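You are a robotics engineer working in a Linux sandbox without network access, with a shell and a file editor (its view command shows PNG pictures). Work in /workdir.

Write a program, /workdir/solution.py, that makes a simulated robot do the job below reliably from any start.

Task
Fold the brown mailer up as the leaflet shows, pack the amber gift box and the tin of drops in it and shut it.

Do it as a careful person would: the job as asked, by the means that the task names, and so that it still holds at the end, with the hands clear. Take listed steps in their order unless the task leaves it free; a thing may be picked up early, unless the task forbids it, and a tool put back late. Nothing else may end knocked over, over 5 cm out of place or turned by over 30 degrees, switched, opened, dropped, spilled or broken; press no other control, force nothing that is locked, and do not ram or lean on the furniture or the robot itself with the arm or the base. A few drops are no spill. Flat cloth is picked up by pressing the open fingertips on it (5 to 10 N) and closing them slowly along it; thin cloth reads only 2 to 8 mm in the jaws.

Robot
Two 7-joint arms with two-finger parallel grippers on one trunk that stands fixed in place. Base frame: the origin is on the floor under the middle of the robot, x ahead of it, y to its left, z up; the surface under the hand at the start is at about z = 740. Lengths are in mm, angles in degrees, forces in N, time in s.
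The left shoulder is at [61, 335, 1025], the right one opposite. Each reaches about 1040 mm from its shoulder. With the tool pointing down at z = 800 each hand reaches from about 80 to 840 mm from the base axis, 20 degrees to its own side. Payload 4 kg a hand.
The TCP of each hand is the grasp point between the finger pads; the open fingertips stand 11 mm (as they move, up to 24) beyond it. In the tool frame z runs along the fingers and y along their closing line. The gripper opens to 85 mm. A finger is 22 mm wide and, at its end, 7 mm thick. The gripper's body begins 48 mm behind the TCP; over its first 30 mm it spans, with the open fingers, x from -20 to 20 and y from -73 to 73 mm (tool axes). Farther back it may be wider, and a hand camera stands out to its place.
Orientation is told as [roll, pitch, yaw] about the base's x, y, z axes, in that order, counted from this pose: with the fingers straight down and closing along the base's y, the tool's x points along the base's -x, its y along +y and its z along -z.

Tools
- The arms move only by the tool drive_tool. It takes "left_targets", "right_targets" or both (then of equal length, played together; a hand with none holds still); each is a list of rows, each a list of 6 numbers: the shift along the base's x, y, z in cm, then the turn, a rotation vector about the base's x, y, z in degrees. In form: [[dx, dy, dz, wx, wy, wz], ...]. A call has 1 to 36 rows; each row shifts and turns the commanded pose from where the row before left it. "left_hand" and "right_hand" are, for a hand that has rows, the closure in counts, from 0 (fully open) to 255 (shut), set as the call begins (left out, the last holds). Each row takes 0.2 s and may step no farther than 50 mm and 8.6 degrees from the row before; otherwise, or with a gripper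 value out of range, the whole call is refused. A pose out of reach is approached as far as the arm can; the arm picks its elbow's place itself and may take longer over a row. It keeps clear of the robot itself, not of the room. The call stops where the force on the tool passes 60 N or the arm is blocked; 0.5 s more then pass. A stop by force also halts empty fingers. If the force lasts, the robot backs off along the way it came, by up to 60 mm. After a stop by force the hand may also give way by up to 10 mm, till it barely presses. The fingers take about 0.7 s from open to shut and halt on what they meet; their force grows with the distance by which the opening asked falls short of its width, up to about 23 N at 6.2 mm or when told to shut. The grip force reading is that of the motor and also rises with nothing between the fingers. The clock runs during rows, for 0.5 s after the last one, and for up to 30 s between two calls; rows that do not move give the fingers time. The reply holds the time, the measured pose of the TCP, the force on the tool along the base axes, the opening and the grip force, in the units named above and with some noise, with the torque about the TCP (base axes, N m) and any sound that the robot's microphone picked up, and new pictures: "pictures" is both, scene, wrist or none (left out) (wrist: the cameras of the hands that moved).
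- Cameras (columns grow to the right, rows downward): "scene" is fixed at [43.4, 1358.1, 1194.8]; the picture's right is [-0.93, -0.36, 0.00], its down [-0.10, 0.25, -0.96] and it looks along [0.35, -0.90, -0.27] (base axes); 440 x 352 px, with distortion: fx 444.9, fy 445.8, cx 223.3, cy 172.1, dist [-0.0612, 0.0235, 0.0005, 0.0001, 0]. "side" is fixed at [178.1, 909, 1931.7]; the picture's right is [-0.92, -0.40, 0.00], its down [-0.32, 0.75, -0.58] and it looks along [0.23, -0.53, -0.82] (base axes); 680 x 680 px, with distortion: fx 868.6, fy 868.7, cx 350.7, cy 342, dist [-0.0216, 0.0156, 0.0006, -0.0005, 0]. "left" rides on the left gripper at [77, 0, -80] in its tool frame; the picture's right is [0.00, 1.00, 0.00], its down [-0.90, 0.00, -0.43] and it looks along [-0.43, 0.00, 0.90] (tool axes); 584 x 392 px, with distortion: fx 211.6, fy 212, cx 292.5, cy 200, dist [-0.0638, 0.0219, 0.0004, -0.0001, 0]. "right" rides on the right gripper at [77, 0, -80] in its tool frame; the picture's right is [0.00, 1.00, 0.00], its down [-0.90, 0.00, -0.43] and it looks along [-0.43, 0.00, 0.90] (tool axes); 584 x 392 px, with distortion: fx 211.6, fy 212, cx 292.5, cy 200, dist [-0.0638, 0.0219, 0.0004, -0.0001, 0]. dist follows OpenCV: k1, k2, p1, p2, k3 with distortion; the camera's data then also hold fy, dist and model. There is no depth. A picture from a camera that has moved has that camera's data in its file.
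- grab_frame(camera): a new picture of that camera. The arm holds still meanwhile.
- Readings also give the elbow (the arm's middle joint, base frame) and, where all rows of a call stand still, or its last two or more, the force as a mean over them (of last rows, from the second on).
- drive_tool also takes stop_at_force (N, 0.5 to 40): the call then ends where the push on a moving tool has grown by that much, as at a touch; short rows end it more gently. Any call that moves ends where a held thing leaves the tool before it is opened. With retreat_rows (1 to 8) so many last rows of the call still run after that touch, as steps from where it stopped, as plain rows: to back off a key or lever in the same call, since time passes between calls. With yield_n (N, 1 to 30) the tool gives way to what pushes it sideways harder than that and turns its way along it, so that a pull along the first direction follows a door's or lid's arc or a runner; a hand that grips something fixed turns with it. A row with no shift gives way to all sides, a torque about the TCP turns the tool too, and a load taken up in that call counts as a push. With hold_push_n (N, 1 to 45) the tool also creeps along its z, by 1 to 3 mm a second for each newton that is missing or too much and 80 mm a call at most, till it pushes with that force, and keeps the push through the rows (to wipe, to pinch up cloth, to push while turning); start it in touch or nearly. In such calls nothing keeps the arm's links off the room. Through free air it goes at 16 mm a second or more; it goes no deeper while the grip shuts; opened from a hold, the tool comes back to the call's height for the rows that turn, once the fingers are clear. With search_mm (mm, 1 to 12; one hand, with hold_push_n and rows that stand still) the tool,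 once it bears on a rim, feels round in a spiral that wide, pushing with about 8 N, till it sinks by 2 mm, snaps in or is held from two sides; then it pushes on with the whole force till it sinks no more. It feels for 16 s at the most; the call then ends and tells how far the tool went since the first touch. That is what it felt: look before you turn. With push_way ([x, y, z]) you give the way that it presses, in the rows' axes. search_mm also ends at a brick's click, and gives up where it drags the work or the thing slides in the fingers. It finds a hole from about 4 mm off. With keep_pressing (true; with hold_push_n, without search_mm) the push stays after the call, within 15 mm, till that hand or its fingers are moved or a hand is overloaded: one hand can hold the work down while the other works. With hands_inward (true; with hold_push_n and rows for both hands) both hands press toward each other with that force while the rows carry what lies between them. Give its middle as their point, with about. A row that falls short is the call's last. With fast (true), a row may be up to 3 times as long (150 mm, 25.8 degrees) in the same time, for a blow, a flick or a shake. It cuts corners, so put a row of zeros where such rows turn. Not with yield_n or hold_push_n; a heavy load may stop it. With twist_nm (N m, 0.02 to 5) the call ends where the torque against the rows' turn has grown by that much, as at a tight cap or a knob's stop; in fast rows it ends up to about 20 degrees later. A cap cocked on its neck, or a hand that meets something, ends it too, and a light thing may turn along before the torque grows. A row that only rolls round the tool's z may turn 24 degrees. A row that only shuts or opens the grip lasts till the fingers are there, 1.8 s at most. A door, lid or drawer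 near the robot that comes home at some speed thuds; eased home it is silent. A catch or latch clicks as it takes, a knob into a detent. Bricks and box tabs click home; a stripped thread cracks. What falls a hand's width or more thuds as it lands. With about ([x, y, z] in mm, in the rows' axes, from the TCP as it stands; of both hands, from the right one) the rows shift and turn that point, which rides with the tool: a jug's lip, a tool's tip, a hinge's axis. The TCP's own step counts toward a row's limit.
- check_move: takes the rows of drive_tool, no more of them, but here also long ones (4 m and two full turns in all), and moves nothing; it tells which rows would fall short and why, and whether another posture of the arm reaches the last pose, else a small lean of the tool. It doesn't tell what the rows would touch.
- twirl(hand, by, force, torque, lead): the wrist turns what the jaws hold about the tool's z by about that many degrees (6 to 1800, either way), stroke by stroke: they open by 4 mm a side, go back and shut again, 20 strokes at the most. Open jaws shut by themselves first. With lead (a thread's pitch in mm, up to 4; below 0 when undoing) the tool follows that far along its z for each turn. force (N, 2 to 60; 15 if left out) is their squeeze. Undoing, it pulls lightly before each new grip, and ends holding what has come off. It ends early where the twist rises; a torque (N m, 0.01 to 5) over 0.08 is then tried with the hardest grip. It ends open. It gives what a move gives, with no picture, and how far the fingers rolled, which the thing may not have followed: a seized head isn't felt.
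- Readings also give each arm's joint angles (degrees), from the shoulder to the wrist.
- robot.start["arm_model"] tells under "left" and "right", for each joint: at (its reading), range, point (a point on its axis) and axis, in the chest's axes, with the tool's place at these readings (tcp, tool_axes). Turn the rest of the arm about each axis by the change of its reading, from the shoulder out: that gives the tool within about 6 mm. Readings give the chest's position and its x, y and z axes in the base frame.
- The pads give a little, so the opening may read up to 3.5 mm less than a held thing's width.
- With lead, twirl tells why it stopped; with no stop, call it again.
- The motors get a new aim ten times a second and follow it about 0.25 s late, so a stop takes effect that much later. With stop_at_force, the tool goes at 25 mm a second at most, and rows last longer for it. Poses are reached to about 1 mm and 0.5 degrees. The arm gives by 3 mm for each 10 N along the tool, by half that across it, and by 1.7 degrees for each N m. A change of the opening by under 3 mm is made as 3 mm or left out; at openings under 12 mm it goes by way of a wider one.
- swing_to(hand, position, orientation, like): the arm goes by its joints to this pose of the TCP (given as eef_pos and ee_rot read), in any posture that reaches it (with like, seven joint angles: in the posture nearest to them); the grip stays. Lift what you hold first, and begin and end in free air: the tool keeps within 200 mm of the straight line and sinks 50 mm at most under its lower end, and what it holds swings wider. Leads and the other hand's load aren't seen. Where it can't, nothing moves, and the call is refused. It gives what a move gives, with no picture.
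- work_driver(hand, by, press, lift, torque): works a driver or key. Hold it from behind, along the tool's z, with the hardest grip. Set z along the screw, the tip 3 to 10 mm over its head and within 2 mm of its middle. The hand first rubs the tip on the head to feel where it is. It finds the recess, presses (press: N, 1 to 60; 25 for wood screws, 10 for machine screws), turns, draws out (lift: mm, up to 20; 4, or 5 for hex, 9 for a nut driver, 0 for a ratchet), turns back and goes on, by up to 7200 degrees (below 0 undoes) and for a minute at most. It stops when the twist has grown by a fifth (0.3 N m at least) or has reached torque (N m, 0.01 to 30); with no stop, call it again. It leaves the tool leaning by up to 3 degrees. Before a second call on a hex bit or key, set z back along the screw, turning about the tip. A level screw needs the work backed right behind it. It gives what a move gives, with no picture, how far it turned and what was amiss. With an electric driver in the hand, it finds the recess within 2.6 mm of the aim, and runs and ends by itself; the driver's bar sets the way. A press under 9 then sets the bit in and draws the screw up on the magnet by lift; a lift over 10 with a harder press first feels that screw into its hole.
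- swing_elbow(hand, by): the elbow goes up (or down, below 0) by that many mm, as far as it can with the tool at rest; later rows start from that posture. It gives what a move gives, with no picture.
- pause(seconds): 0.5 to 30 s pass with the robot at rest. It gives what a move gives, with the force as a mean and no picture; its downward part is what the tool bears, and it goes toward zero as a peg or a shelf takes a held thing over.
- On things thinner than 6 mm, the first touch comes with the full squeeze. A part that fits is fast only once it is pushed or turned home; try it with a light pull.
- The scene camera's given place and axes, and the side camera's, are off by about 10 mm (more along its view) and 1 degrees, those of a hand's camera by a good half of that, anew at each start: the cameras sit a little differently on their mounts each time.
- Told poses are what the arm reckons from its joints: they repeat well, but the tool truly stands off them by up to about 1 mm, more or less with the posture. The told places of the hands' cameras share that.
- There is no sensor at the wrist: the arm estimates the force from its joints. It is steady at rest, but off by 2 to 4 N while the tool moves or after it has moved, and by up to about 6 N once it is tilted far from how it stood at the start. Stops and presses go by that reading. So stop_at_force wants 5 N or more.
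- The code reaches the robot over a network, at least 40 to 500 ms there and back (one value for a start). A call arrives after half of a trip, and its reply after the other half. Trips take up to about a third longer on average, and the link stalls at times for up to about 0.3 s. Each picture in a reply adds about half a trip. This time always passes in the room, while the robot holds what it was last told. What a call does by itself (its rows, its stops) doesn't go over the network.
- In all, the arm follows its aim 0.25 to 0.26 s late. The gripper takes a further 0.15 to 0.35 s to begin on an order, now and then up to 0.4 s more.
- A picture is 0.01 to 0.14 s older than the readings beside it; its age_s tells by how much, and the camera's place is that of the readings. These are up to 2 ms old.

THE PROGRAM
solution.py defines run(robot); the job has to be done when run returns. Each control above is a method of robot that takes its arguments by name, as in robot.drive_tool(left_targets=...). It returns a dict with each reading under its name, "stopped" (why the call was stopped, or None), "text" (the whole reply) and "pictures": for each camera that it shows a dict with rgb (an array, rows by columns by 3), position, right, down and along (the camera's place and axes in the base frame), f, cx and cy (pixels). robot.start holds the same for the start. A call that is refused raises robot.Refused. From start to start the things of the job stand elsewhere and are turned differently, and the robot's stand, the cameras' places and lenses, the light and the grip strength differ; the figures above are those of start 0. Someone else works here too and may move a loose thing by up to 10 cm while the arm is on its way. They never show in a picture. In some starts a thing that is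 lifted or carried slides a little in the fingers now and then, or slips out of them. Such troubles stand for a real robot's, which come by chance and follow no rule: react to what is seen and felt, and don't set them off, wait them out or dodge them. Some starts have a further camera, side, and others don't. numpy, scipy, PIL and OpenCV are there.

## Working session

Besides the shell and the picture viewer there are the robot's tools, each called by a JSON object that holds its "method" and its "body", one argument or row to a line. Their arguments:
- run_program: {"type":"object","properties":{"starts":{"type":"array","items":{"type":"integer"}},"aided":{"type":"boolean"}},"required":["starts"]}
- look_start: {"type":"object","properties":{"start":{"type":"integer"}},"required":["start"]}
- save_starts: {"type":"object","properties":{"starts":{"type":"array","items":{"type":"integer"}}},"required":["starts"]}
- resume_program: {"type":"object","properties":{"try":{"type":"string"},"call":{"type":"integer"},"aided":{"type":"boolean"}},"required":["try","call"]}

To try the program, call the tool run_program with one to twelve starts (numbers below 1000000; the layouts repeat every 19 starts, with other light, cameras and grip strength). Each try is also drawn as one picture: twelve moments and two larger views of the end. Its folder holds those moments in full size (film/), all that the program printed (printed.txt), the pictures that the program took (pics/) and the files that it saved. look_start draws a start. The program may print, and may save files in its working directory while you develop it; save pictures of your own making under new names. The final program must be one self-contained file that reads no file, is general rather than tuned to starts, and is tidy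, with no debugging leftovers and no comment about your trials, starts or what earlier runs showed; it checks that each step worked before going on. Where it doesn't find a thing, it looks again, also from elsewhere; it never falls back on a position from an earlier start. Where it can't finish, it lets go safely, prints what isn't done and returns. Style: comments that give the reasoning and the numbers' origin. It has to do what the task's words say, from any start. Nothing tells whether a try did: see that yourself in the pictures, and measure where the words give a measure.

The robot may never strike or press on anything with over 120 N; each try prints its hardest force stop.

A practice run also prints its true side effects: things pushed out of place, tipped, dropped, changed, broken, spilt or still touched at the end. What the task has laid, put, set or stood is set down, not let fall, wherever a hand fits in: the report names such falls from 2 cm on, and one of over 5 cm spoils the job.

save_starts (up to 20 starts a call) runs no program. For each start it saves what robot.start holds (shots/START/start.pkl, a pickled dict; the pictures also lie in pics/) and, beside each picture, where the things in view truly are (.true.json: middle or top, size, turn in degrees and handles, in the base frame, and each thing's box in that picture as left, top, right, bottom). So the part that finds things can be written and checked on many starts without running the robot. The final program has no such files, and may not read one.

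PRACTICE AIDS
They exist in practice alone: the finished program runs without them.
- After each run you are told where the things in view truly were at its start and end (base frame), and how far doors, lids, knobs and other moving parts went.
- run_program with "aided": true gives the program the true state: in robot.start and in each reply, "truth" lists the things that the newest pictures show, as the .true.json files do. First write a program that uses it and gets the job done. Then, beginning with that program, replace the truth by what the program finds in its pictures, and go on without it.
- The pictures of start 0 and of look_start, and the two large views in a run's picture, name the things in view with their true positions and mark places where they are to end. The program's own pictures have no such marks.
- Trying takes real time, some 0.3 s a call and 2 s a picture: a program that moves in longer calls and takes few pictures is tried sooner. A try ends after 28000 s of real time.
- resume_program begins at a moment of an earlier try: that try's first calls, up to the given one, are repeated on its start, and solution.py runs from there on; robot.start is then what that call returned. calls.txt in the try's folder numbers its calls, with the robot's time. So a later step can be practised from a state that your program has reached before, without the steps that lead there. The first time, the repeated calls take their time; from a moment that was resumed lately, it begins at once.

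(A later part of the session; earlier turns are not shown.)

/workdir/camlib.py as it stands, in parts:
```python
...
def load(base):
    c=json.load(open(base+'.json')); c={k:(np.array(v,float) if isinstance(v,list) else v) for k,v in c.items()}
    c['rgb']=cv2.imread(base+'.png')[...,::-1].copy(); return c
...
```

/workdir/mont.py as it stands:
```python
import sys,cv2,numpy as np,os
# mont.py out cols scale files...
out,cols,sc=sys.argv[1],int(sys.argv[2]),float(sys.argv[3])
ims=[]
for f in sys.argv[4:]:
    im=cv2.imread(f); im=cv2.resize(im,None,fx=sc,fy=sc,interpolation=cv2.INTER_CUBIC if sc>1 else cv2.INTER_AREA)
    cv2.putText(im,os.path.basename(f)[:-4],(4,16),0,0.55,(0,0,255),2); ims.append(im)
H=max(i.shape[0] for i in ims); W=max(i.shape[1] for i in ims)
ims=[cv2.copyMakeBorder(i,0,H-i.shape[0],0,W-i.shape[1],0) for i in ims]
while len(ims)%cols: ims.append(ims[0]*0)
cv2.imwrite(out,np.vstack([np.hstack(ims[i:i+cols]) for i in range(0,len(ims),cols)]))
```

```bash
cd /workdir && ./lg | cut -c1-200; cat runs/023_start5/printed.txt | head -20; ls runs/023_start5/pics runs/023_start5/film
```

```text
== /workdir/runs/023_start24
home [16] 431,-50,741 -89.0 t0  | L 1,-1,-0 R -1,-1,2  
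drag [23] 411,1,742 -90.0 t0  | L 0,0,-1 R 1,-2,-1  
lift [33] 412,1,741 -90.0 t0 lid=4 Lw=1 | L 1,-1,-0 R -4,-8,29  
rel [35] 412,1,741 -90.0 t0  | L 1,-2,-2 R -4,-8,29  
lift [39] 412,1,741 -90.0 t0 B=29 lid=20 Lw=10 | L 4,-0,-1 R -4,-8,29  
rel [41] 412,1,741 -90.0 t0 B=7 lid=6 Lw=1 | L 0,-1,0 R -4,-8,29  
B80 [48] 413,1,741 -92.0 t0 B=67 lid=19 tuck=2 | L 3,-2,1 R -2,-7,29  
B160 [63] 413,1,741 -92.0 t0 B=141 lid=7 RFe=1 LBe=-6 RBe=-6 | L 12,5,23 R -5,-4,36  
B held [71] 413,1,741 -92.0 t0 B=151 LBe=-38 RBe=-38 | L 7,1,12 R -5,-4,36  
B rest [78] 413,1,741 -92.0 t0 B=90 LBe=-16 RBe=-16 | L 2,-5,0 R -1,-2,-0  
drag [86] 483,-1,741 -89.0 t0  | L 2,-3,-1 R 2,-1,-2  
drag [91] 500,1,741 -90.0 t0  | L 2,-4,-1 R 1,-2,1  
seesaw [106] 512,0,765 -89.0 t18 B=68 lid=6 LBe=-10 RBe=-9 | L 3,-2,-1 R -2,-4,2  
held [115] 514,1,741 -90.0 t0 F=19 B=70 LBe=-12 RBe=-12 | L -1,-3,0 R -6,-8,34  
F156 [119] 515,2,741 -90.0 t0 F=144 LFe=-18 RFe=-18 | L -9,2,18 R -3,-7,35  
F held [126] 516,2,741 -90.0 t0 LFe=-22 RFe=-22 | L -9,2,17 R -2,-7,34  
F rest [130] 515,1,741 -90.0 t0 F=84 LFe=-9 RFe=-9 | L 1,-4,-0 R 1,-1,-1  
ear172 [146] 516,2,741 -90.0 t0 B=76 LBe=170 | L 1,-0,2 R -7,-8,30  
ear rest [149] 516,2,741 -90.0 t0 LBe=87 | L 3,-1,0 R -6,-8,30  
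ear172 [155] 516,2,741 -90.0 t0 F=78 LFe=171 | L 4,-1,-1 R -6,-8,29  
ear rest [158] 516,2,741 -90.0 t0 LFe=88 | L -1,-2,-0 R -6,-8,29  
ear172 [174] 516,2,741 -90.0 t0 RBe=170 | L -7,3,30 R 1,-1,1  
ear rest [177] 516,2,741 -90.0 t0 RBe=87 | L -7,4,31 R 2,-1,2  
ear172 [183] 516,2,741 -90.0 t0 RFe=171 | L -7,3,30 R 2,-2,2  
ear rest [186] 516,2,741 -90.0 t0 RFe=88 | L -7,3,30 R -0,-1,2  
pinched 2.9 [203] 515,1,741 -90.0 t0 F=82 | L 1,-1,0 R -1,-2,0  
under [205] 519,1,762 -90.0 t18 Lo=1 | L 2,0,2 R 1,-2,1  
down [207] 519,1,742 -91.0 t0 Lo=9 Lt=5 Li=4 | L 1,1,2 R -0,-3,13  
O88 [210] 518,1,742 -91.0 t0 Lo=83 Lt=7 Li=7 | L 2,-0,1 R -0,-3,12  
upright [210] 517,1,742 -90.0 t0 F=89 LFe=89 | L 2,-1,1 R 0,-5,12  
B97 [215] 517,1,742 -90.0 t0 B=92 lid=9 LBe=88 Li=1 | L 3,-1,1 R 0,-5,11  
O88 [220] 518,-3,742 -91.0 t0 B=69 LBe=87 Li=6 Lw=16 | L 2,1,1 R 1,-5,7  
I0 [222] 518,-2,742 -91.0 t0 LBe=88 Lo=86 Lt=5 | L 1,-2,-0 R 0,-6,8  
I25 [224] 518,-2,741 -91.0 t0 LBe=92 Lo=90 Lt=11 Li=10 | L 0,1,1 R 1,-6,8  
I50 [225] 518,-2,741 -91.0 t0 lid=5 LBe=94 Lt=28 Li=14 | L 2,-0,0 R 1,-6,8  
I75 [226] 518,-2,741 -91.0 t0 LBe=96 Lt=38 Li=34 | L -2,-0,5 R 1,-6,8  
I90 [227] 518,-2,741 -91.0 t0 LBe=94 Lt=28 Li=64 | L 0,-1,7 R 1,-5,8  
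I110 [228] 518,-2,741 -91.0 t0 LBe=89 Lo=89 Lt=16 Li=87 | L 0,-6,12 R 1,-6,8  
I125 [230] 518,-2,741 -91.0 t0  | L 3,-5,9 R 1,-5,8  
   STOP stopped in row 4 (left hand): the held thing left the tool; the commanded pose is now the measured one
w30 48.4 [233] 518,1,742 -90.0 t0 Lt=21 Li=81 | L 2,-5,8 R 0,-2,-1  
   STOP stopped in row 4 (left hand): the held thing left the tool; the commanded pose is now the measured one
w18 47.3 [235] 518,3,742 -90.0 t0 B=70 Li=83 | L -1,-8,8 R -0,-1,-2  
   STOP stopped in row 3 (left hand): the held thing left the tool; the commanded pose is now the measured one
   STOP stopped in row 1 (left hand): the held thing left the tool; the commanded pose is now the measured one
w9 43.9 [240] 517,6,742 -90.0 t0  | L -1,-6,9 R 1,-1,-1  
open [247] 518,6,741 -90.0 t0 F=86 Lt=22 Li=81 | L 1,-1,4 R 1,-2,-1  
   STOP stopped in row 3 (left hand): the held thing left the tool; the commanded pose is now the measured one
free [249] 517,-6,741 -89.0 t0 LFe=88 LBe=87 Lo=50 Lt=18 Li=46 | L 0,-0,0 R 1,-1,1  
   STOP stopped in row 6 (right hand): the arm was blocked (upper arm on something outside); the commanded pose is now the measured one
pinched 2.9 [266] 516,-6,742 -89.0 t0  | L 2,-3,0 R -1,0,2  
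   STOP stopped in row 4 (right hand): the arm was blocked (upper arm on something outside); the commanded pose is now the measured one
   STOP stopped in row 2 (right hand): the arm was blocked (upper arm on something outside); the commanded pose is now the measured one
under [271] 522,-5,762 -89.0 t18  | L 0,-0,1 R 0,1,3  
down [272] 519,-5,742 -89.0 t0 B=72 | L 2,-1,15 R 0,1,3  
O88 [275] 519,-5,742 -89.0 t0  | L 2,-2,14 R -0,-0,-1  
upright [276] 519,-5,742 -89.0 t0 F=88 | L 3,-1,10 R -0,-0,-1  
I0 [279] 519,-5,742 -89.0 t0  | L 2,-1,11 R 1,-2,-1  
I25 [280] 519,-5,742 -89.0 t0  | L 3,-1,11 R -0,-3,-0  
I50 [281] 519,-5,742 -89.0 t0  | L 3,-1,11 R 0,-3,0  
I75 [282] 519,-5,742 -89.0 t0  | L 3,-1,11 R 1,-2,-1  
I90 [283] 519,-5,742 -89.0 t0  | L 3,-1,11 R 1,-1,1  
I110 [284] 519,-5,742 -89.0 t0  | L 3,-0,11 R 0,-1,2  
I125 [285] 519,-5,742 -89.0 t0  | L 3,-1,11 R -0,-2,2  
w30 29.9 [287] 519,-5,742 -89.0 t0  | L 3,-0,11 R 1,-1,2  
w18 17.9 [288] 519,-5,742 -89.0 t0  | L 3,-1,11 R 1,-2,2  
w9 2.9 [290] 519,-5,742 -89.0 t0 RFe=90 | L 2,-0,11 R 0,-2,3  
open [292] 518,-5,741 -89.0 t0 F=85 RFe=88 | L 3,-0,1 R 0,-2,3  
free [294] 518,-5,741 -89.0 t0  | L 3,-2,-2 R 1,-2,2  
== /workdir/runs/023_start5
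home [4] 431,-50,741 -89.0 t0  | L 1,-1,1 R 0,-1,0  
drag [11] 411,1,742 -90.0 t0  | L 0,-0,-0 R 0,-1,0  
lift [21] 412,1,741 -90.0 t0 lid=5 | L -0,-0,0 R -7,-5,30  
rel [23] 412,1,741 -90.0 t0  | L -0,0,1 R -7,-5,30  
lift [26] 412,1,741 -90.0 t0 B=28 lid=23 Lw=10 | L 2,0,1 R -7,-5,29  
rel [28] 412,1,741 -90.0 t0 B=6 lid=7 Lw=1 | L -0,-0,0 R -7,-5,30  
B80 [35] 413,2,741 -92.0 t0 B=65 lid=21 tuck=2 | L 1,-1,1 R -4,-4,29  
B160 [50] 413,1,741 -92.0 t0 B=141 lid=8 RFe=1 LBe=-6 RBe=-6 | L 12,4,26 R -5,-2,36  
B held [58] 413,1,741 -92.0 t0 B=151 LBe=-38 RBe=-38 | L 6,3,13 R -5,-2,36  
B rest [65] 413,1,741 -92.0 t0 B=90 LBe=-16 RBe=-16 | L -0,-0,1 R 2,-1,-3  
drag [72] 488,0,741 -90.0 t0  | L -0,-0,1 R 1,-0,-1  
seesaw [87] 501,-2,765 -90.0 t18 B=68 lid=7 LBe=-10 RBe=-9 | L -3,-1,-1 R -2,2,-1  
held [97] 502,-1,741 -90.0 t0 F=18 LBe=-12 RBe=-12 | L -4,-0,-0 R -8,-8,36  
F156 [101] 505,0,741 -90.0 t0 F=143 B=69 LFe=-16 RFe=-16 | L -11,3,18 R -2,-6,33  
F held [107] 505,0,741 -90.0 t0 LFe=-19 RFe=-19 | L -11,3,17 R -2,-6,35  
F rest [110] 505,0,741 -90.0 t0 F=84 LFe=-7 RFe=-7 | L -1,-1,0 R 0,-0,-2  
ear172 [127] 507,-1,741 -91.0 t0 B=78 LBe=166 | L -3,4,0 R -5,-6,29  
ear rest [130] 507,-1,741 -91.0 t0 B=80 LBe=84 | L -1,-1,2 R -5,-6,30  
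ear172 [136] 507,-1,741 -91.0 t0 F=74 LFe=172 | L 2,-0,2 R -5,-6,30  
ear rest [138] 507,-1,741 -91.0 t0 LFe=89 | L -0,-1,-0 R -5,-6,30  
ear172 [155] 507,-1,741 -91.0 t0 B=75 RBe=171 | L -7,6,30 R -0,1,-2  
ear rest [158] 507,-1,741 -91.0 t0 RBe=90 | L -8,5,30 R 2,2,-2  
ear172 [164] 507,-1,741 -91.0 t0 F=76 RFe=170 | L -8,6,30 R -0,1,-1  
ear rest [166] 507,-1,741 -91.0 t0 RFe=87 | L -8,6,30 R 2,1,-1  
pinched 2.8 [182] 506,-1,741 -91.0 t0 F=82 | L -1,-1,1 R 0,-0,-0  
under [185] 510,-1,762 -91.0 t18  | L 0,-1,1 R 0,-1,-2  
down [186] 510,-2,742 -91.0 t0 Lo=8 Lt=5 Li=4 | L 0,-0,0 R 1,-2,11  
O88 [189] 510,-2,742 -91.0 t0 LBe=87 Lo=83 Lt=7 Li=6 | L -0,0,2 R 1,-2,12  
upright [190] 508,-2,742 -91.0 t0 F=88 | L -1,1,1 R -2,-4,9  
B97 [196] 508,-2,742 -91.0 t0 B=92 lid=9 Li=1 | L 0,-1,2 R -0,-5,8  
O88 [200] 513,-9,742 -94.0 t0 B=65 LBe=86 Lt=5 Li=5 Lw=74 | L 0,2,-0 R 1,-5,5  
I0 [202] 509,-5,742 -92.0 t0 LBe=88 Lo=86 Lw=35 | L -0,0,1 R 0,-5,5  
I25 [203] 509,-5,741 -92.0 t0 LFe=90 LBe=92 Lo=90 Lt=11 Li=10 | L 0,2,1 R 0,-5,5  
I50 [204] 509,-5,741 -92.0 t0 LBe=95 Lt=28 Li=14 | L -0,2,3 R 0,-5,5  
I75 [205] 509,-5,741 -92.0 t0 Li=43 | L -2,0,5 R 0,-5,5  
I90 [207] 509,-5,741 -92.0 t0 LBe=90 Lo=89 Lt=18 Li=73 | L -1,-1,7 R 0,-5,5  
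I110 [208] 509,-5,741 -92.0 t0 Lt=14 Li=79 | L 1,-2,9 R 0,-4,5  
I125 [210] 509,-5,741 -92.0 t0 Lt=16 Li=76 | L 1,-2,7 R 0,-4,5  
   STOP stopped in row 3 (left hand): the held thing left the tool; the commanded pose is now the measured one
w30 65.2 [212] 509,-1,742 -91.0 t0 Li=79 | L -0,-5,7 R 1,3,-4  
w18 74.0 [214] 509,0,742 -91.0 t0  | L -1,-7,7 R 2,4,-4  
w9 74.8 [215] 509,0,742 -91.0 t0 B=67 Lo=88 | L -2,-7,8 R 2,4,-3  
open [222] 508,2,741 -91.0 t0 F=84 LBe=88 Lt=18 Li=77 | L 0,-3,7 R -0,-0,-3  
free [223] 509,-6,741 -91.0 t0 B=68 lid=6 LFe=89 LBe=84 Lo=49 Lt=14 Li=43 | L 1,-1,0 R -1,0,-1  
   STOP stopped in row 6 (right hand): the arm was blocked; the commanded pose is now the measured one
pinched 2.8 [238] 508,-5,742 -91.0 t0 F=86 | L 0,-1,0 R 0,0,-3  
   STOP stopped in row 4 (right hand): the arm was blocked; the commanded pose is now the measured one
   STOP stopped in row 3 (right hand): the arm was blocked (upper arm on something outside); the commanded pose is now the measured one
under [246] 511,-8,763 -91.0 t18 F=85 | L 1,1,1 R 0,1,-3  
down [247] 510,-7,742 -91.0 t0 B=70 | L -0,2,13 R 0,1,-1  
O88 [250] 510,-7,742 -91.0 t0  | L 0,2,12 R -2,-1,-2  
upright [250] 510,-7,742 -91.0 t0 F=88 | L 0,1,9 R 1,0,-2  
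I0 [253] 510,-7,742 -91.0 t0  | L -0,1,10 R -2,0,-3  
I25 [254] 510,-7,742 -91.0 t0  | L -0,1,9 R -2,1,-1  
I50 [255] 510,-7,742 -91.0 t0  | L -0,1,9 R 1,0,-2  
I75 [256] 510,-7,742 -91.0 t0  | L -0,1,9 R -2,-1,-1  
I90 [257] 510,-7,742 -91.0 t0  | L 0,1,9 R 1,0,-1  
I110 [258] 510,-7,742 -91.0 t0  | L -0,1,9 R -1,-0,-2  
I125 [259] 510,-7,742 -91.0 t0  | L -0,1,9 R 0,-0,0  
w30 30.0 [260] 510,-7,742 -91.0 t0  | L -0,1,9 R -1,-1,-1  
w18 18.0 [262] 510,-7,742 -91.0 t0  | L -0,1,9 R 1,0,-1  
w9 3.2 [263] 510,-7,742 -91.0 t0 RFe=90 | L -0,1,9 R 0,-1,-0  
open [265] 510,-7,741 -91.0 t0 F=84 RFe=87 | L -0,-1,0 R -1,-1,-1  
free [267] 510,-7,741 -91.0 t0  | L -0,-1,1 R -1,-0,-0  
== /workdir/runs/023_start6
home [4] 502,87,741 -111.0 t0  | L 1,2,-1 R -1,-1,0  
drag [10] 417,4,742 -91.0 t0  | L 1,1,-1 R -0,1,0  
lift [20] 417,4,741 -91.0 t0  | L 0,2,0 R -6,-6,30  
rel [21] 417,4,741 -91.0 t0  | L -1,2,-1 R -6,-6,30  
lift [25] 417,4,741 -91.0 t0 B=24 lid=23 Lw=13 | L 4,3,-1 R -6,-6,30  
rel [27] 417,4,741 -91.0 t0 B=4 lid=6 Lw=1 | L 0,1,-1 R -6,-6,30  
B80 [34] 418,4,741 -93.0 t0 B=66 lid=20 tuck=2 | L 2,2,-2 R -4,-5,29  
B160 [48] 418,4,741 -93.0 t0 B=141 lid=8 RFe=1 LBe=-6 RBe=-6 | L 12,4,23 R -4,-2,34  
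B held [55] 417,4,741 -93.0 t0 B=150 LBe=-36 RBe=-36 | L 7,4,12 R -4,-2,34  
B rest [62] 417,4,741 -93.0 t0 B=89 LBe=-15 RBe=-15 | L 1,1,-1 R -1,-0,0  
drag [69] 488,0,741 -91.0 t0  | L 2,1,-2 R -0,1,-0  
seesaw [82] 500,0,765 -91.0 t18 B=68 lid=6 tuck=1 LBe=-9 RBe=-8 | L 1,2,-3 R -0,-1,1  
held [91] 502,1,741 -91.0 t0 F=19 LBe=-11 RBe=-11 | L -1,2,-2 R -8,-10,35  
F156 [95] 505,1,741 -91.0 t0 F=144 LFe=-17 RFe=-17 | L -6,6,14 R -4,-7,33  
F held [101] 505,1,741 -91.0 t0 LFe=-21 RFe=-21 | L -5,6,13 R -3,-7,33  
F rest [104] 504,1,741 -91.0 t0 F=84 LFe=-8 RFe=-8 | L 2,2,-2 R -1,-0,1  
ear172 [119] 504,1,741 -91.0 t0 B=75 LBe=170 | L 2,3,-1 R -7,-6,30  
ear rest [121] 504,1,741 -91.0 t0 LBe=86 | L 2,2,-1 R -7,-6,30  
ear172 [126] 504,1,741 -91.0 t0 F=78 LFe=171 | L 0,2,-1 R -7,-6,30  
ear rest [128] 504,1,741 -91.0 t0 LFe=87 | L 1,1,-1 R -6,-6,30  
   STOP stopped in row 4 (right hand): the arm was blocked (upper arm on something outside); the commanded pose is now the measured one
   STOP stopped in row 2 (right hand): the arm was blocked (upper arm on something outside); the commanded pose is now the measured one
   STOP stopped in row 2 (right hand): the arm was blocked (upper arm on something outside); the commanded pose is now the measured one
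ear172 [143] 505,0,741 -91.0 t0  | L 2,0,0 R -1,0,-1  
   STOP stopped in row 7 (right hand): the arm was blocked (upper arm on something outside); the commanded pose is now the measured one
ear rest [146] 505,0,741 -91.0 t0  | L -1,2,0 R -1,-0,1  
ear172 [151] 547,18,741 -79.0 t0 F=84 RFe=-6 | L 2,4,-2 R 1,-0,0  
ear rest [152] 549,16,741 -78.0 t0  | L 1,2,-2 R 0,-0,0  
pinched 2.9 [165] 549,16,742 -78.0 t0 F=82 | L 1,2,-2 R -1,-2,1  
under [168] 553,16,762 -78.0 t18 RBe=-9 Lo=1 | L 2,2,-2 R 0,-1,0  
down [169] 552,15,742 -78.0 t0 RBe=-11 Lo=8 Lt=5 Li=4 | L 2,3,-1 R -1,-2,12  
O88 [171] 552,15,742 -78.0 t0 Lo=82 Lt=8 Li=7 | L 0,3,-1 R -1,-2,13  
upright [172] 551,15,742 -78.0 t0 F=88 LFe=89 LBe=88 Lo=83 | L -0,2,-2 R -1,-2,11  
B97 [177] 550,15,742 -78.0 t0 B=92 lid=9 Li=1 | L 3,2,1 R -0,-2,10  
O88 [181] 552,14,742 -79.0 t0 B=72 Lt=6 Li=6 Lw=8 | L 2,4,-1 R -0,-2,11  
I0 [184] 552,14,742 -78.0 t0 Lo=87 | L -0,2,-1 R -1,-2,11  
I25 [185] 552,14,742 -78.0 t0 LBe=91 Lo=90 Lt=12 Li=10 | L 1,5,-1 R -0,-3,11  
I50 [186] 552,14,742 -78.0 t0 lid=6 LBe=94 Lt=28 Li=14 | L -0,2,0 R 0,-3,11  
I75 [187] 552,14,741 -78.0 t0 LBe=97 Lt=49 Li=21 | L -0,2,3 R 0,-2,10  
I90 [188] 552,14,741 -78.0 t0 LBe=96 Lt=40 Li=52 | L -1,2,4 R 0,-3,10  
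I110 [189] 552,14,741 -78.0 t0 LBe=92 Lt=24 Li=86 | L -2,1,9 R 0,-2,10  
I125 [191] 552,14,741 -78.0 t0 LBe=89 Lt=17 Li=99 | L -2,4,19 R 0,-2,10  
w30 48.6 [192] 552,14,741 -78.0 t0 Lt=15 Li=105 | L 0,-4,25 R 0,-2,10  
w18 45.1 [194] 552,14,741 -78.0 t0 B=74 Lt=17 Li=106 | L 0,-9,27 R 1,-2,9  
w9 28.2 [196] 552,14,741 -78.0 t0 Lt=19 Li=108 | L -5,-2,40 R 1,-2,9  
open [199] 553,13,741 -79.0 t0 F=85 B=76 Lo=89 Lt=27 Li=98 | L 2,0,2 R -1,-1,-0  
free [200] 551,19,741 -78.0 t0 LFe=87 LBe=86 Lo=51 Lt=22 Li=63 | L 1,3,-3 R -0,-0,-0  
   STOP stopped in row 5 (right hand): the arm was blocked (upper arm on something outside); the commanded pose is now the measured one
pinched 2.9 [212] 550,20,742 -78.0 t0  | L 0,2,-2 R -0,-1,-1  
   STOP stopped in row 4 (right hand): the arm was blocked (upper arm on something outside); the commanded pose is now the measured one
   STOP stopped in row 3 (right hand): the arm was blocked (upper arm on something outside); the commanded pose is now the measured one
under [216] 552,20,755 -78.0 t12  | L 1,0,-4 R 0,-0,1  
down [217] 553,19,742 -78.0 t0  | L 1,4,11 R 0,-0,1  
   STOP stopped in row 3 (right hand): the arm was blocked (upper arm on something outside); the commanded pose is now the measured one
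O88 [219] 553,16,742 -78.0 t0  | L -1,2,0 R -0,0,0  
upright [220] 552,16,743 -78.0 t1 F=88 | L -0,3,-2 R 0,-0,0  
I0 [224] 553,16,743 -78.0 t1  | L -0,3,-3 R 0,-1,-0  
I25 [225] 553,16,743 -78.0 t1  | L 0,3,-3 R -0,-1,0  
I50 [226] 553,17,743 -78.0 t1  | L -0,3,-3 R 1,-1,0  
I75 [226] 553,16,743 -78.0 t1  | L -0,3,-3 R -1,-1,1  
I90 [227] 553,16,743 -78.0 t1  | L -0,3,-2 R 0,-0,1  
I110 [228] 553,17,743 -78.0 t1  | L -0,3,-3 R 0,-0,1  
I125 [229] 553,17,743 -78.0 t1  | L -0,3,-2 R -0,-1,1  
w30 30.1 [230] 553,16,743 -78.0 t1  | L -0,3,-2 R -0,-1,1  
w18 17.9 [232] 553,16,743 -78.0 t1  | L -0,3,-2 R -0,-0,2  
w9 0.0 [233] 553,16,743 -78.0 t1  | L -0,3,-3 R 0,0,1  
open [235] 553,16,741 -78.0 t0 F=84 | L 0,3,-2 R 0,0,0  
free [236] 553,16,741 -78.0 t0  | L 1,1,-0 R -1,-0,0  
runs/023_start5/film:
00_0s.png
01_16s.png
02_40s.png
03_64s.png
04_83s.png
05_101s.png
06_127s.png
07_151s.png
08_180s.png
09_211s.png
10_250s.png
11_268s.png

runs/023_start5/pics:
000_left.json
000_left.png
000_right.json
000_right.png
000_scene.json
000_scene.png
000_side.json
000_side.png
128_left.json
128_left.png
128_scene.json
128_scene.png
130_left.json
130_left.png
130_right.json
130_right.png
130_scene.json
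130_scene.png
154_right.json
154_right.png
154_scene.json
154_scene.png
156_left.json
156_left.png
156_right.json
156_right.png
156_scene.json
156_scene.png
```

View /workdir/runs/023_start5/film.png

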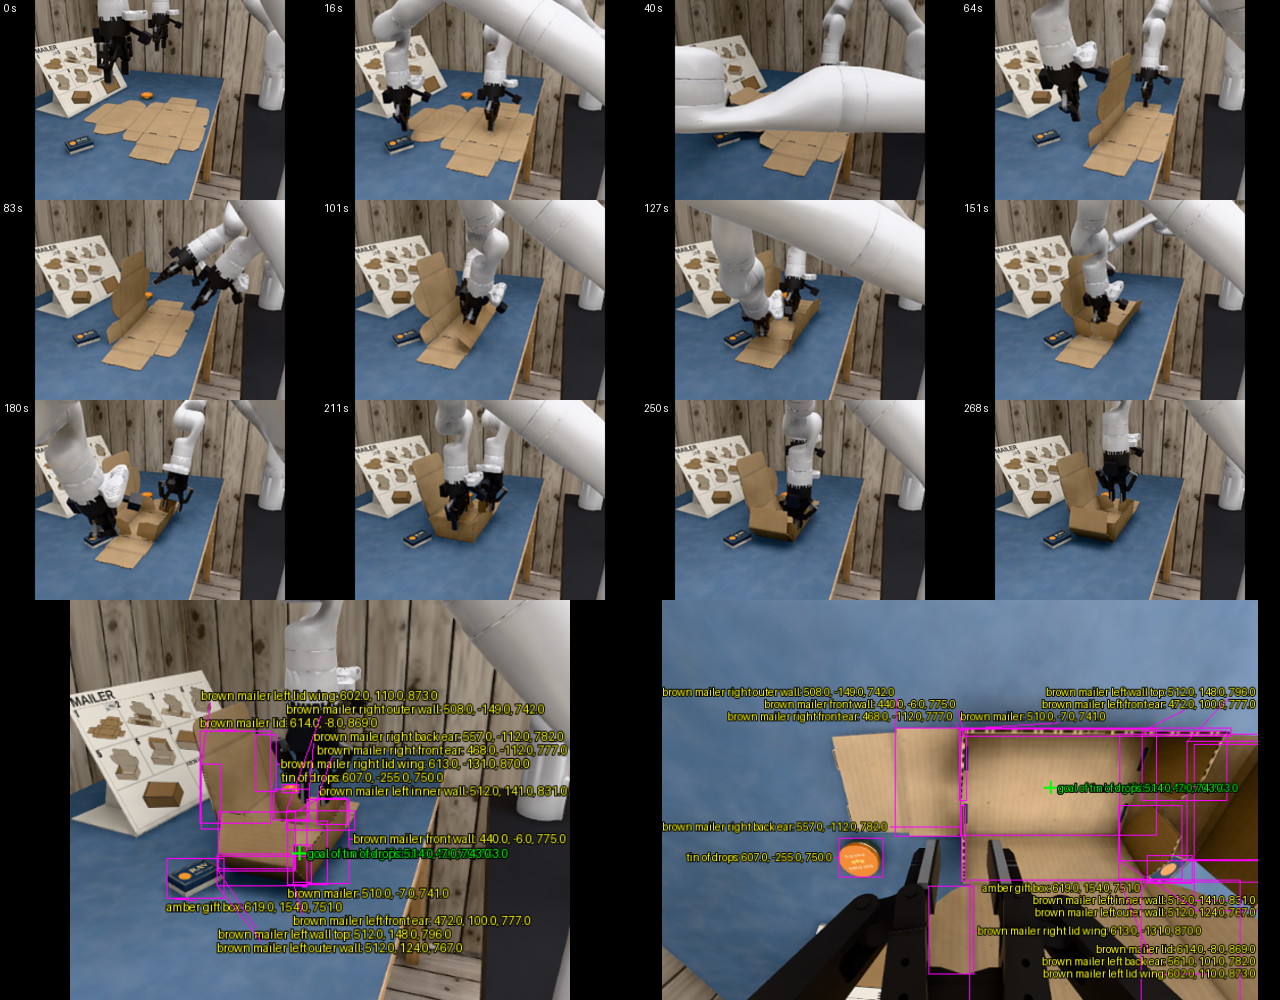

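```bash
cd /workdir && for s in 5 24 6; do echo == $s; python3 - <<E
import ast
best=[]
for l in open('runs/023_start$s/jl.txt'):
    if l.startswith('swing'): continue
    p=l.strip().split('|'); t=float(p[0]); v=[ast.literal_eval(x) for x in p[1:]]
    best.append((v[5][1],t,v[4],v[5],v[6],v[1]))
for b in sorted(best)[:5]: print(b[1:5])
print('left max y',max(b[5][1] for b in best))
E
done; python3 - <<'E'
import json,glob
names=set()
for f in glob.glob('/workdir/shots/*/**/*.true.json',recursive=True):
    d=json.load(open(f))
    for t in (d if isinstance(d,list) else d.get('things',d.get('truth',[]))): names.add(t['name'])
print([n for n in names if 'mailer' not in n])
E
ls shots/0 shots/0/*; python3 mont.py view/a.png 5 0.6 $(for i in 0 1 2 3 4 5 6 7 8 9 10 11 12 13 14 15 16 17 18; do ls shots/$i/pics/*scene.png | head -1; done)
```

```text
== 5
(226.4, [-53, 82, -108, 109, 63, 80, 100], [301, -669, 1093], [459, -264, 899])
(242.5, [-60, 63, -71, 110, 31, 45, 157], [241, -656, 1221], [460, -284, 839])
(245.8, [-59, 64, -66, 110, 30, 42, 163], [248, -656, 1213], [460, -290, 814])
(247.0, [-59, 64, -66, 110, 30, 42, 163], [248, -656, 1213], [460, -290, 814])
(157.6, [-48, 75, -66, 92, 14, 48, 157], [322, -638, 1142], [546, -215, 831])
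left max y 688
== 24
(254.9, [-53, 80, -106, 106, 61, 78, 111], [298, -669, 1101], [474, -269, 901])
(268.9, [-58, 65, -68, 104, 28, 48, 165], [253, -655, 1210], [479, -294, 835])
(270.8, [-57, 66, -65, 104, 26, 46, 169], [259, -654, 1204], [479, -297, 814])
(272.1, [-57, 66, -65, 104, 26, 46, 169], [260, -654, 1204], [479, -297, 815])
(177.1, [-46, 74, -64, 89, 12, 50, 159], [334, -626, 1144], [559, -213, 831])
left max y 688
== 6
(201.7, [-30, 63, -88, 87, 52, 78, 84], [379, -524, 1220], [535, -172, 927])
(141.2, [-37, 45, -57, 100, 14, 47, 163], [288, -514, 1327], [513, -212, 898])
(216.2, [-31, 54, -65, 88, 29, 61, 125], [344, -512, 1277], [544, -191, 896])
(217.4, [-31, 54, -65, 88, 29, 61, 125], [344, -512, 1276], [544, -191, 896])
(219.2, [-31, 54, -64, 88, 27, 59, 133], [346, -511, 1275], [546, -186, 890])
left max y 680
['amber gift box', 'tin of drops']
shots/0/start.pkl

shots/0:
pics
start.pkl

shots/0/pics:
000_left.json
000_left.png
000_left.true.json
000_right.json
000_right.png
000_right.true.json
000_scene.json
000_scene.png
000_scene.true.json
000_side.json
000_side.png
000_side.true.json
```

View /workdir/view/a.png

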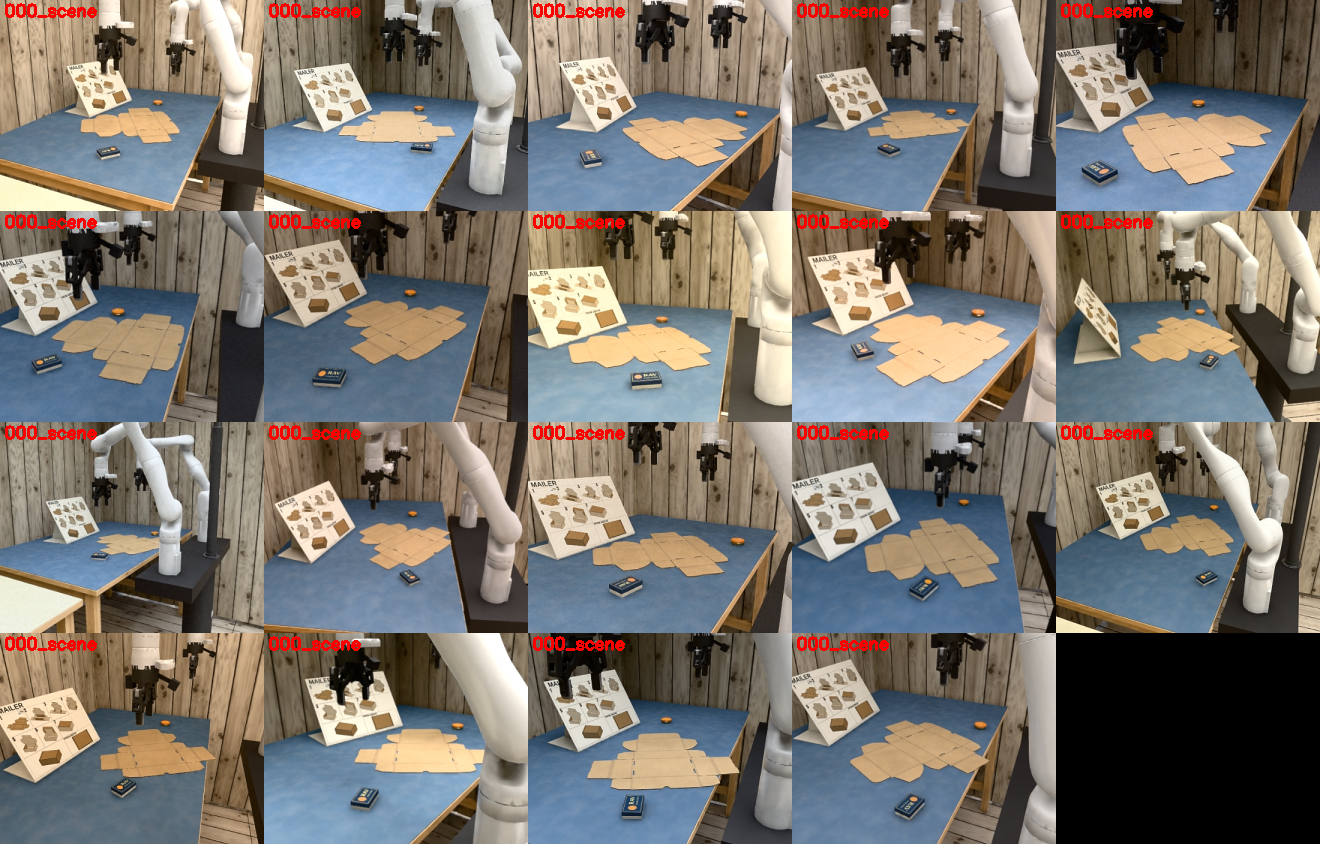

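```bash
cd /workdir && cat camlib.py && cat > t7.py <<'E'
import numpy as np, cv2, json, pickle
from camlib import *
def topview(pic,x0,x1,y0,y1,s=5,z=740):
    xs=np.arange(x1,x0,-s); ys=np.arange(y1,y0,-s); X,Y=np.meshgrid(xs,ys,indexing='ij')
    P=np.stack([X,Y,np.full_like(X,z)],-1).reshape(-1,3).astype(float)
    d=P-np.array(pic['position']); c=np.stack([d@np.array(pic[k]) for k in('right','down','along')],-1)
    x=c[:,0]/c[:,2]; y=c[:,1]/c[:,2]; k=pic['dist']; r2=x*x+y*y; f=1+k[0]*r2+k[1]*r2*r2
    u=pic['f']*x*f+pic['cx']; v=pic['fy']*y*f+pic['cy']; u[c[:,2]<10]=-9
    return cv2.remap(pic['rgb'],u.reshape(X.shape).astype('f4'),v.reshape(X.shape).astype('f4'),cv2.INTER_LINEAR)
if __name__=='__main__':
    out=[]
    for i in range(19):
        st=pickle.load(open(f'shots/{i}/start.pkl','rb')); T=json.load(open(f'shots/{i}/pics/000_scene.true.json'))
        row=[]
        for cam in('scene','side','right'):
            if cam not in st['pictures']: row.append(None); continue
            im=topview(st['pictures'][cam],0,1400,-1200,1200).astype(int); blue=(im[...,2]>im[...,0]+10)
            blue=cv2.morphologyEx(blue.astype('u1'),cv2.MORPH_OPEN,np.ones((5,5)))
            xs=np.arange(1400,0,-5); ys=np.arange(1200,-1200,-5)
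            sel=blue[(xs>350)&(xs<800)]; e=[ys[np.nonzero(r)[0].max()] for r in sel if r.any()]
            l=[ys[np.nonzero(r)[0].min()] for r in sel if r.any()]
            far=[xs[np.nonzero(r)[0].min()] for r in blue.T if r.any()]
            row.append((int(np.percentile(e,15)),int(np.percentile(l,85)),int(np.percentile(far,85))) if e else None)
        T=T if isinstance(T,list) else T['things']
        m=[t for t in T if t['name']=='brown mailer']
        print(i,m[0]['centre'][:2] if m else None,row, [round(v) for v in st['right_elbow']],[round(v) for v in st['right_eef_pos']])
E
python3 t7.py; cat sim/ik.py
```

```text
import numpy as np,cv2,json
def load(base):
    c=json.load(open(base+'.json')); c={k:(np.array(v,float) if isinstance(v,list) else v) for k,v in c.items()}
    c['rgb']=cv2.imread(base+'.png')[...,::-1].copy(); return c
def project(c,P):
    d=np.asarray(P,float)-c['position']; z=d@c['along']; x=d@c['right']/z; y=d@c['down']/z
    k1,k2,p1,p2,k3=c['dist']; r2=x*x+y*y; f=1+k1*r2+k2*r2*r2+k3*r2**3
    xd=x*f+2*p1*x*y+p2*(r2+2*x*x); yd=y*f+p1*(r2+2*y*y)+2*p2*x*y
    return np.stack([c['f']*xd+c['cx'],c['fy']*yd+c['cy']],-1)
0 [480.0, 166.0] [(-515, 735, 980), (-520, 760, 1025), (-555, 690, 895)] [184, -212, 1409] [376, 9, 987]
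1 [482.0, 18.0] [(-705, 555, 1020), (-745, 414, 1010), (-765, 389, 1050)] [254, -506, 1355] [468, -276, 1018]
2 [533.0, 109.0] [(-565, 614, 1090), (-610, 639, 1140), (-590, 639, 1110)] [204, -312, 1420] [446, -114, 1074]
3 [507.0, -19.0] [(-630, 640, 1115), (-650, 484, 960), (-635, 579, 1105)] [170, -365, 1430] [422, -184, 1066]
4 [541.0, 58.0] [(-620, 444, 1075), (-660, 495, 1100), (-635, 640, 1015)] [205, -310, 1419] [446, -112, 1072]
5 [431.0, -50.0] [(-740, 400, 1091), (-710, 590, 1135), (-680, 265, 1110)] [296, -472, 1343] [552, -298, 975]
6 [502.0, 87.0] [(-670, 575, 1090), (-525, 765, 1115), (-545, 589, 1130)] [214, -330, 1416] [443, -124, 1040]
7 [432.0, 35.0] [(-590, 569, 869), (-590, 665, 1010), (-645, 605, 995)] [214, -325, 1416] [444, -118, 1053]
8 [412.0, 84.0] [(-585, 535, 1115), (-540, 735, 867), (-525, 454, 1040)] [293, -325, 1375] [528, -131, 984]
9 [437.0, -43.0] [(-605, 570, 1120), (-570, 524, 1044), (-600, 285, 1141)] [298, -463, 1345] [556, -290, 988]
10 [396.0, -14.0] [(-755, 630, 1160), (-639, 639, 840), (-630, 489, 1050)] [245, -438, 1387] [489, -238, 1070]
11 [370.0, -44.0] [(-755, 530, 1005), (-604, 490, 990), (-745, 274, 1030)] [226, -245, 1402] [502, -376, 1018]
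12 [522.0, -133.0] [(-670, 465, 1100), (-645, 565, 1060), (-640, 254, 1055)] [264, -176, 1359] [506, -370, 999]
13 [519.0, -17.0] [(-635, 470, 1017), (-670, 564, 1091), (-705, 260, 1125)] [267, -530, 1332] [513, -337, 986]
14 [435.0, -157.0] [(-635, 560, 980), (-720, 340, 910), (-755, 279, 1040)] [218, -233, 1403] [482, -390, 1026]
15 [542.0, -123.0] [(-770, 390, 1175), (-750, 414, 1000), (-745, 344, 1160)] [186, -230, 1414] [451, -396, 1066]
16 [459.0, -36.0] [(-639, 530, 985), (-675, 600, 1090), (-685, 480, 1070)] [254, -424, 1386] [496, -223, 1057]
17 [422.0, 200.0] [(-615, 629, 1045), (-620, 670, 1015), (-684, 660, 1110)] [162, -262, 1427] [374, -47, 1028]
18 [503.0, -126.0] [(-735, 475, 1155), (-670, 555, 1120), (-680, 385, 1060)] [260, -503, 1352] [471, -272, 1011]
"""Offset-free shoulder-elbow-wrist model of the arm: joint angles for a tool pose and an elbow swivel."""
import numpy as np
def unit(v): return v/np.linalg.norm(v,axis=-1,keepdims=True)
def sang(a,b,ax): return np.degrees(np.arctan2((np.cross(a,b)*ax).sum(-1),(a*b).sum(-1)))
def joints(h,p,R,sw):
    """h=-1 left; sw>0 turns the elbow outward; returns j2,j3,j4,j5,j6,j7 (j7=0: camera away from the forearm)"""
    S=np.array([61,-h*335,1025.]); W=p-309.6*R[:,2]; d=np.linalg.norm(W-S); n=(W-S)/d; dd=np.clip(d,107,734.9)
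    a=(420.8**2-314.3**2+dd*dd)/2/dd; r=np.sqrt(420.8**2-a*a); e1=unit(np.array([0,0,1])-n*n[2]); e2=np.cross(n,e1)*h
    s=np.radians(np.atleast_1d(sw))[:,None]; E=S+a*n+r*(np.cos(s)*e1+np.sin(s)*e2); u=unit(E-S); f=unit(W-E); t=R[:,2]
    a2=unit(np.cross([0,0,1],u)); a4=unit(np.cross(u,f)); a6=unit(np.cross(f,t))
    ang=lambda a,b:np.degrees(np.arccos(np.clip((a*b).sum(-1),-1,1)))
    j7=sang(np.cross(t,a6)*-1,R[:,0]+0*f,t)
    return np.stack([ang(u,np.array([0,0,1])),sang(a2,a4,u),ang(u,f),sang(a4,a6,f),ang(f,t),j7],-1),d,E
if __name__=='__main__':
    import pickle
    R=np.diag([-1.,1,-1])
    for s in (0,5,8):
        st=pickle.load(open('/workdir/shots/%d/start.pkl'%s,'rb'))
        for h,n in((-1,'left'),(1,'right')):
            sw=np.arange(-90,90,1.); J,d,E=joints(h,np.array(st[n+'_eef_pos']),R,sw); i=np.linalg.norm(E-st[n+'_elbow'],axis=1).argmin()
            print(n,sw[i],J[i].round(),np.round(st[n+'_joint angles']))
```

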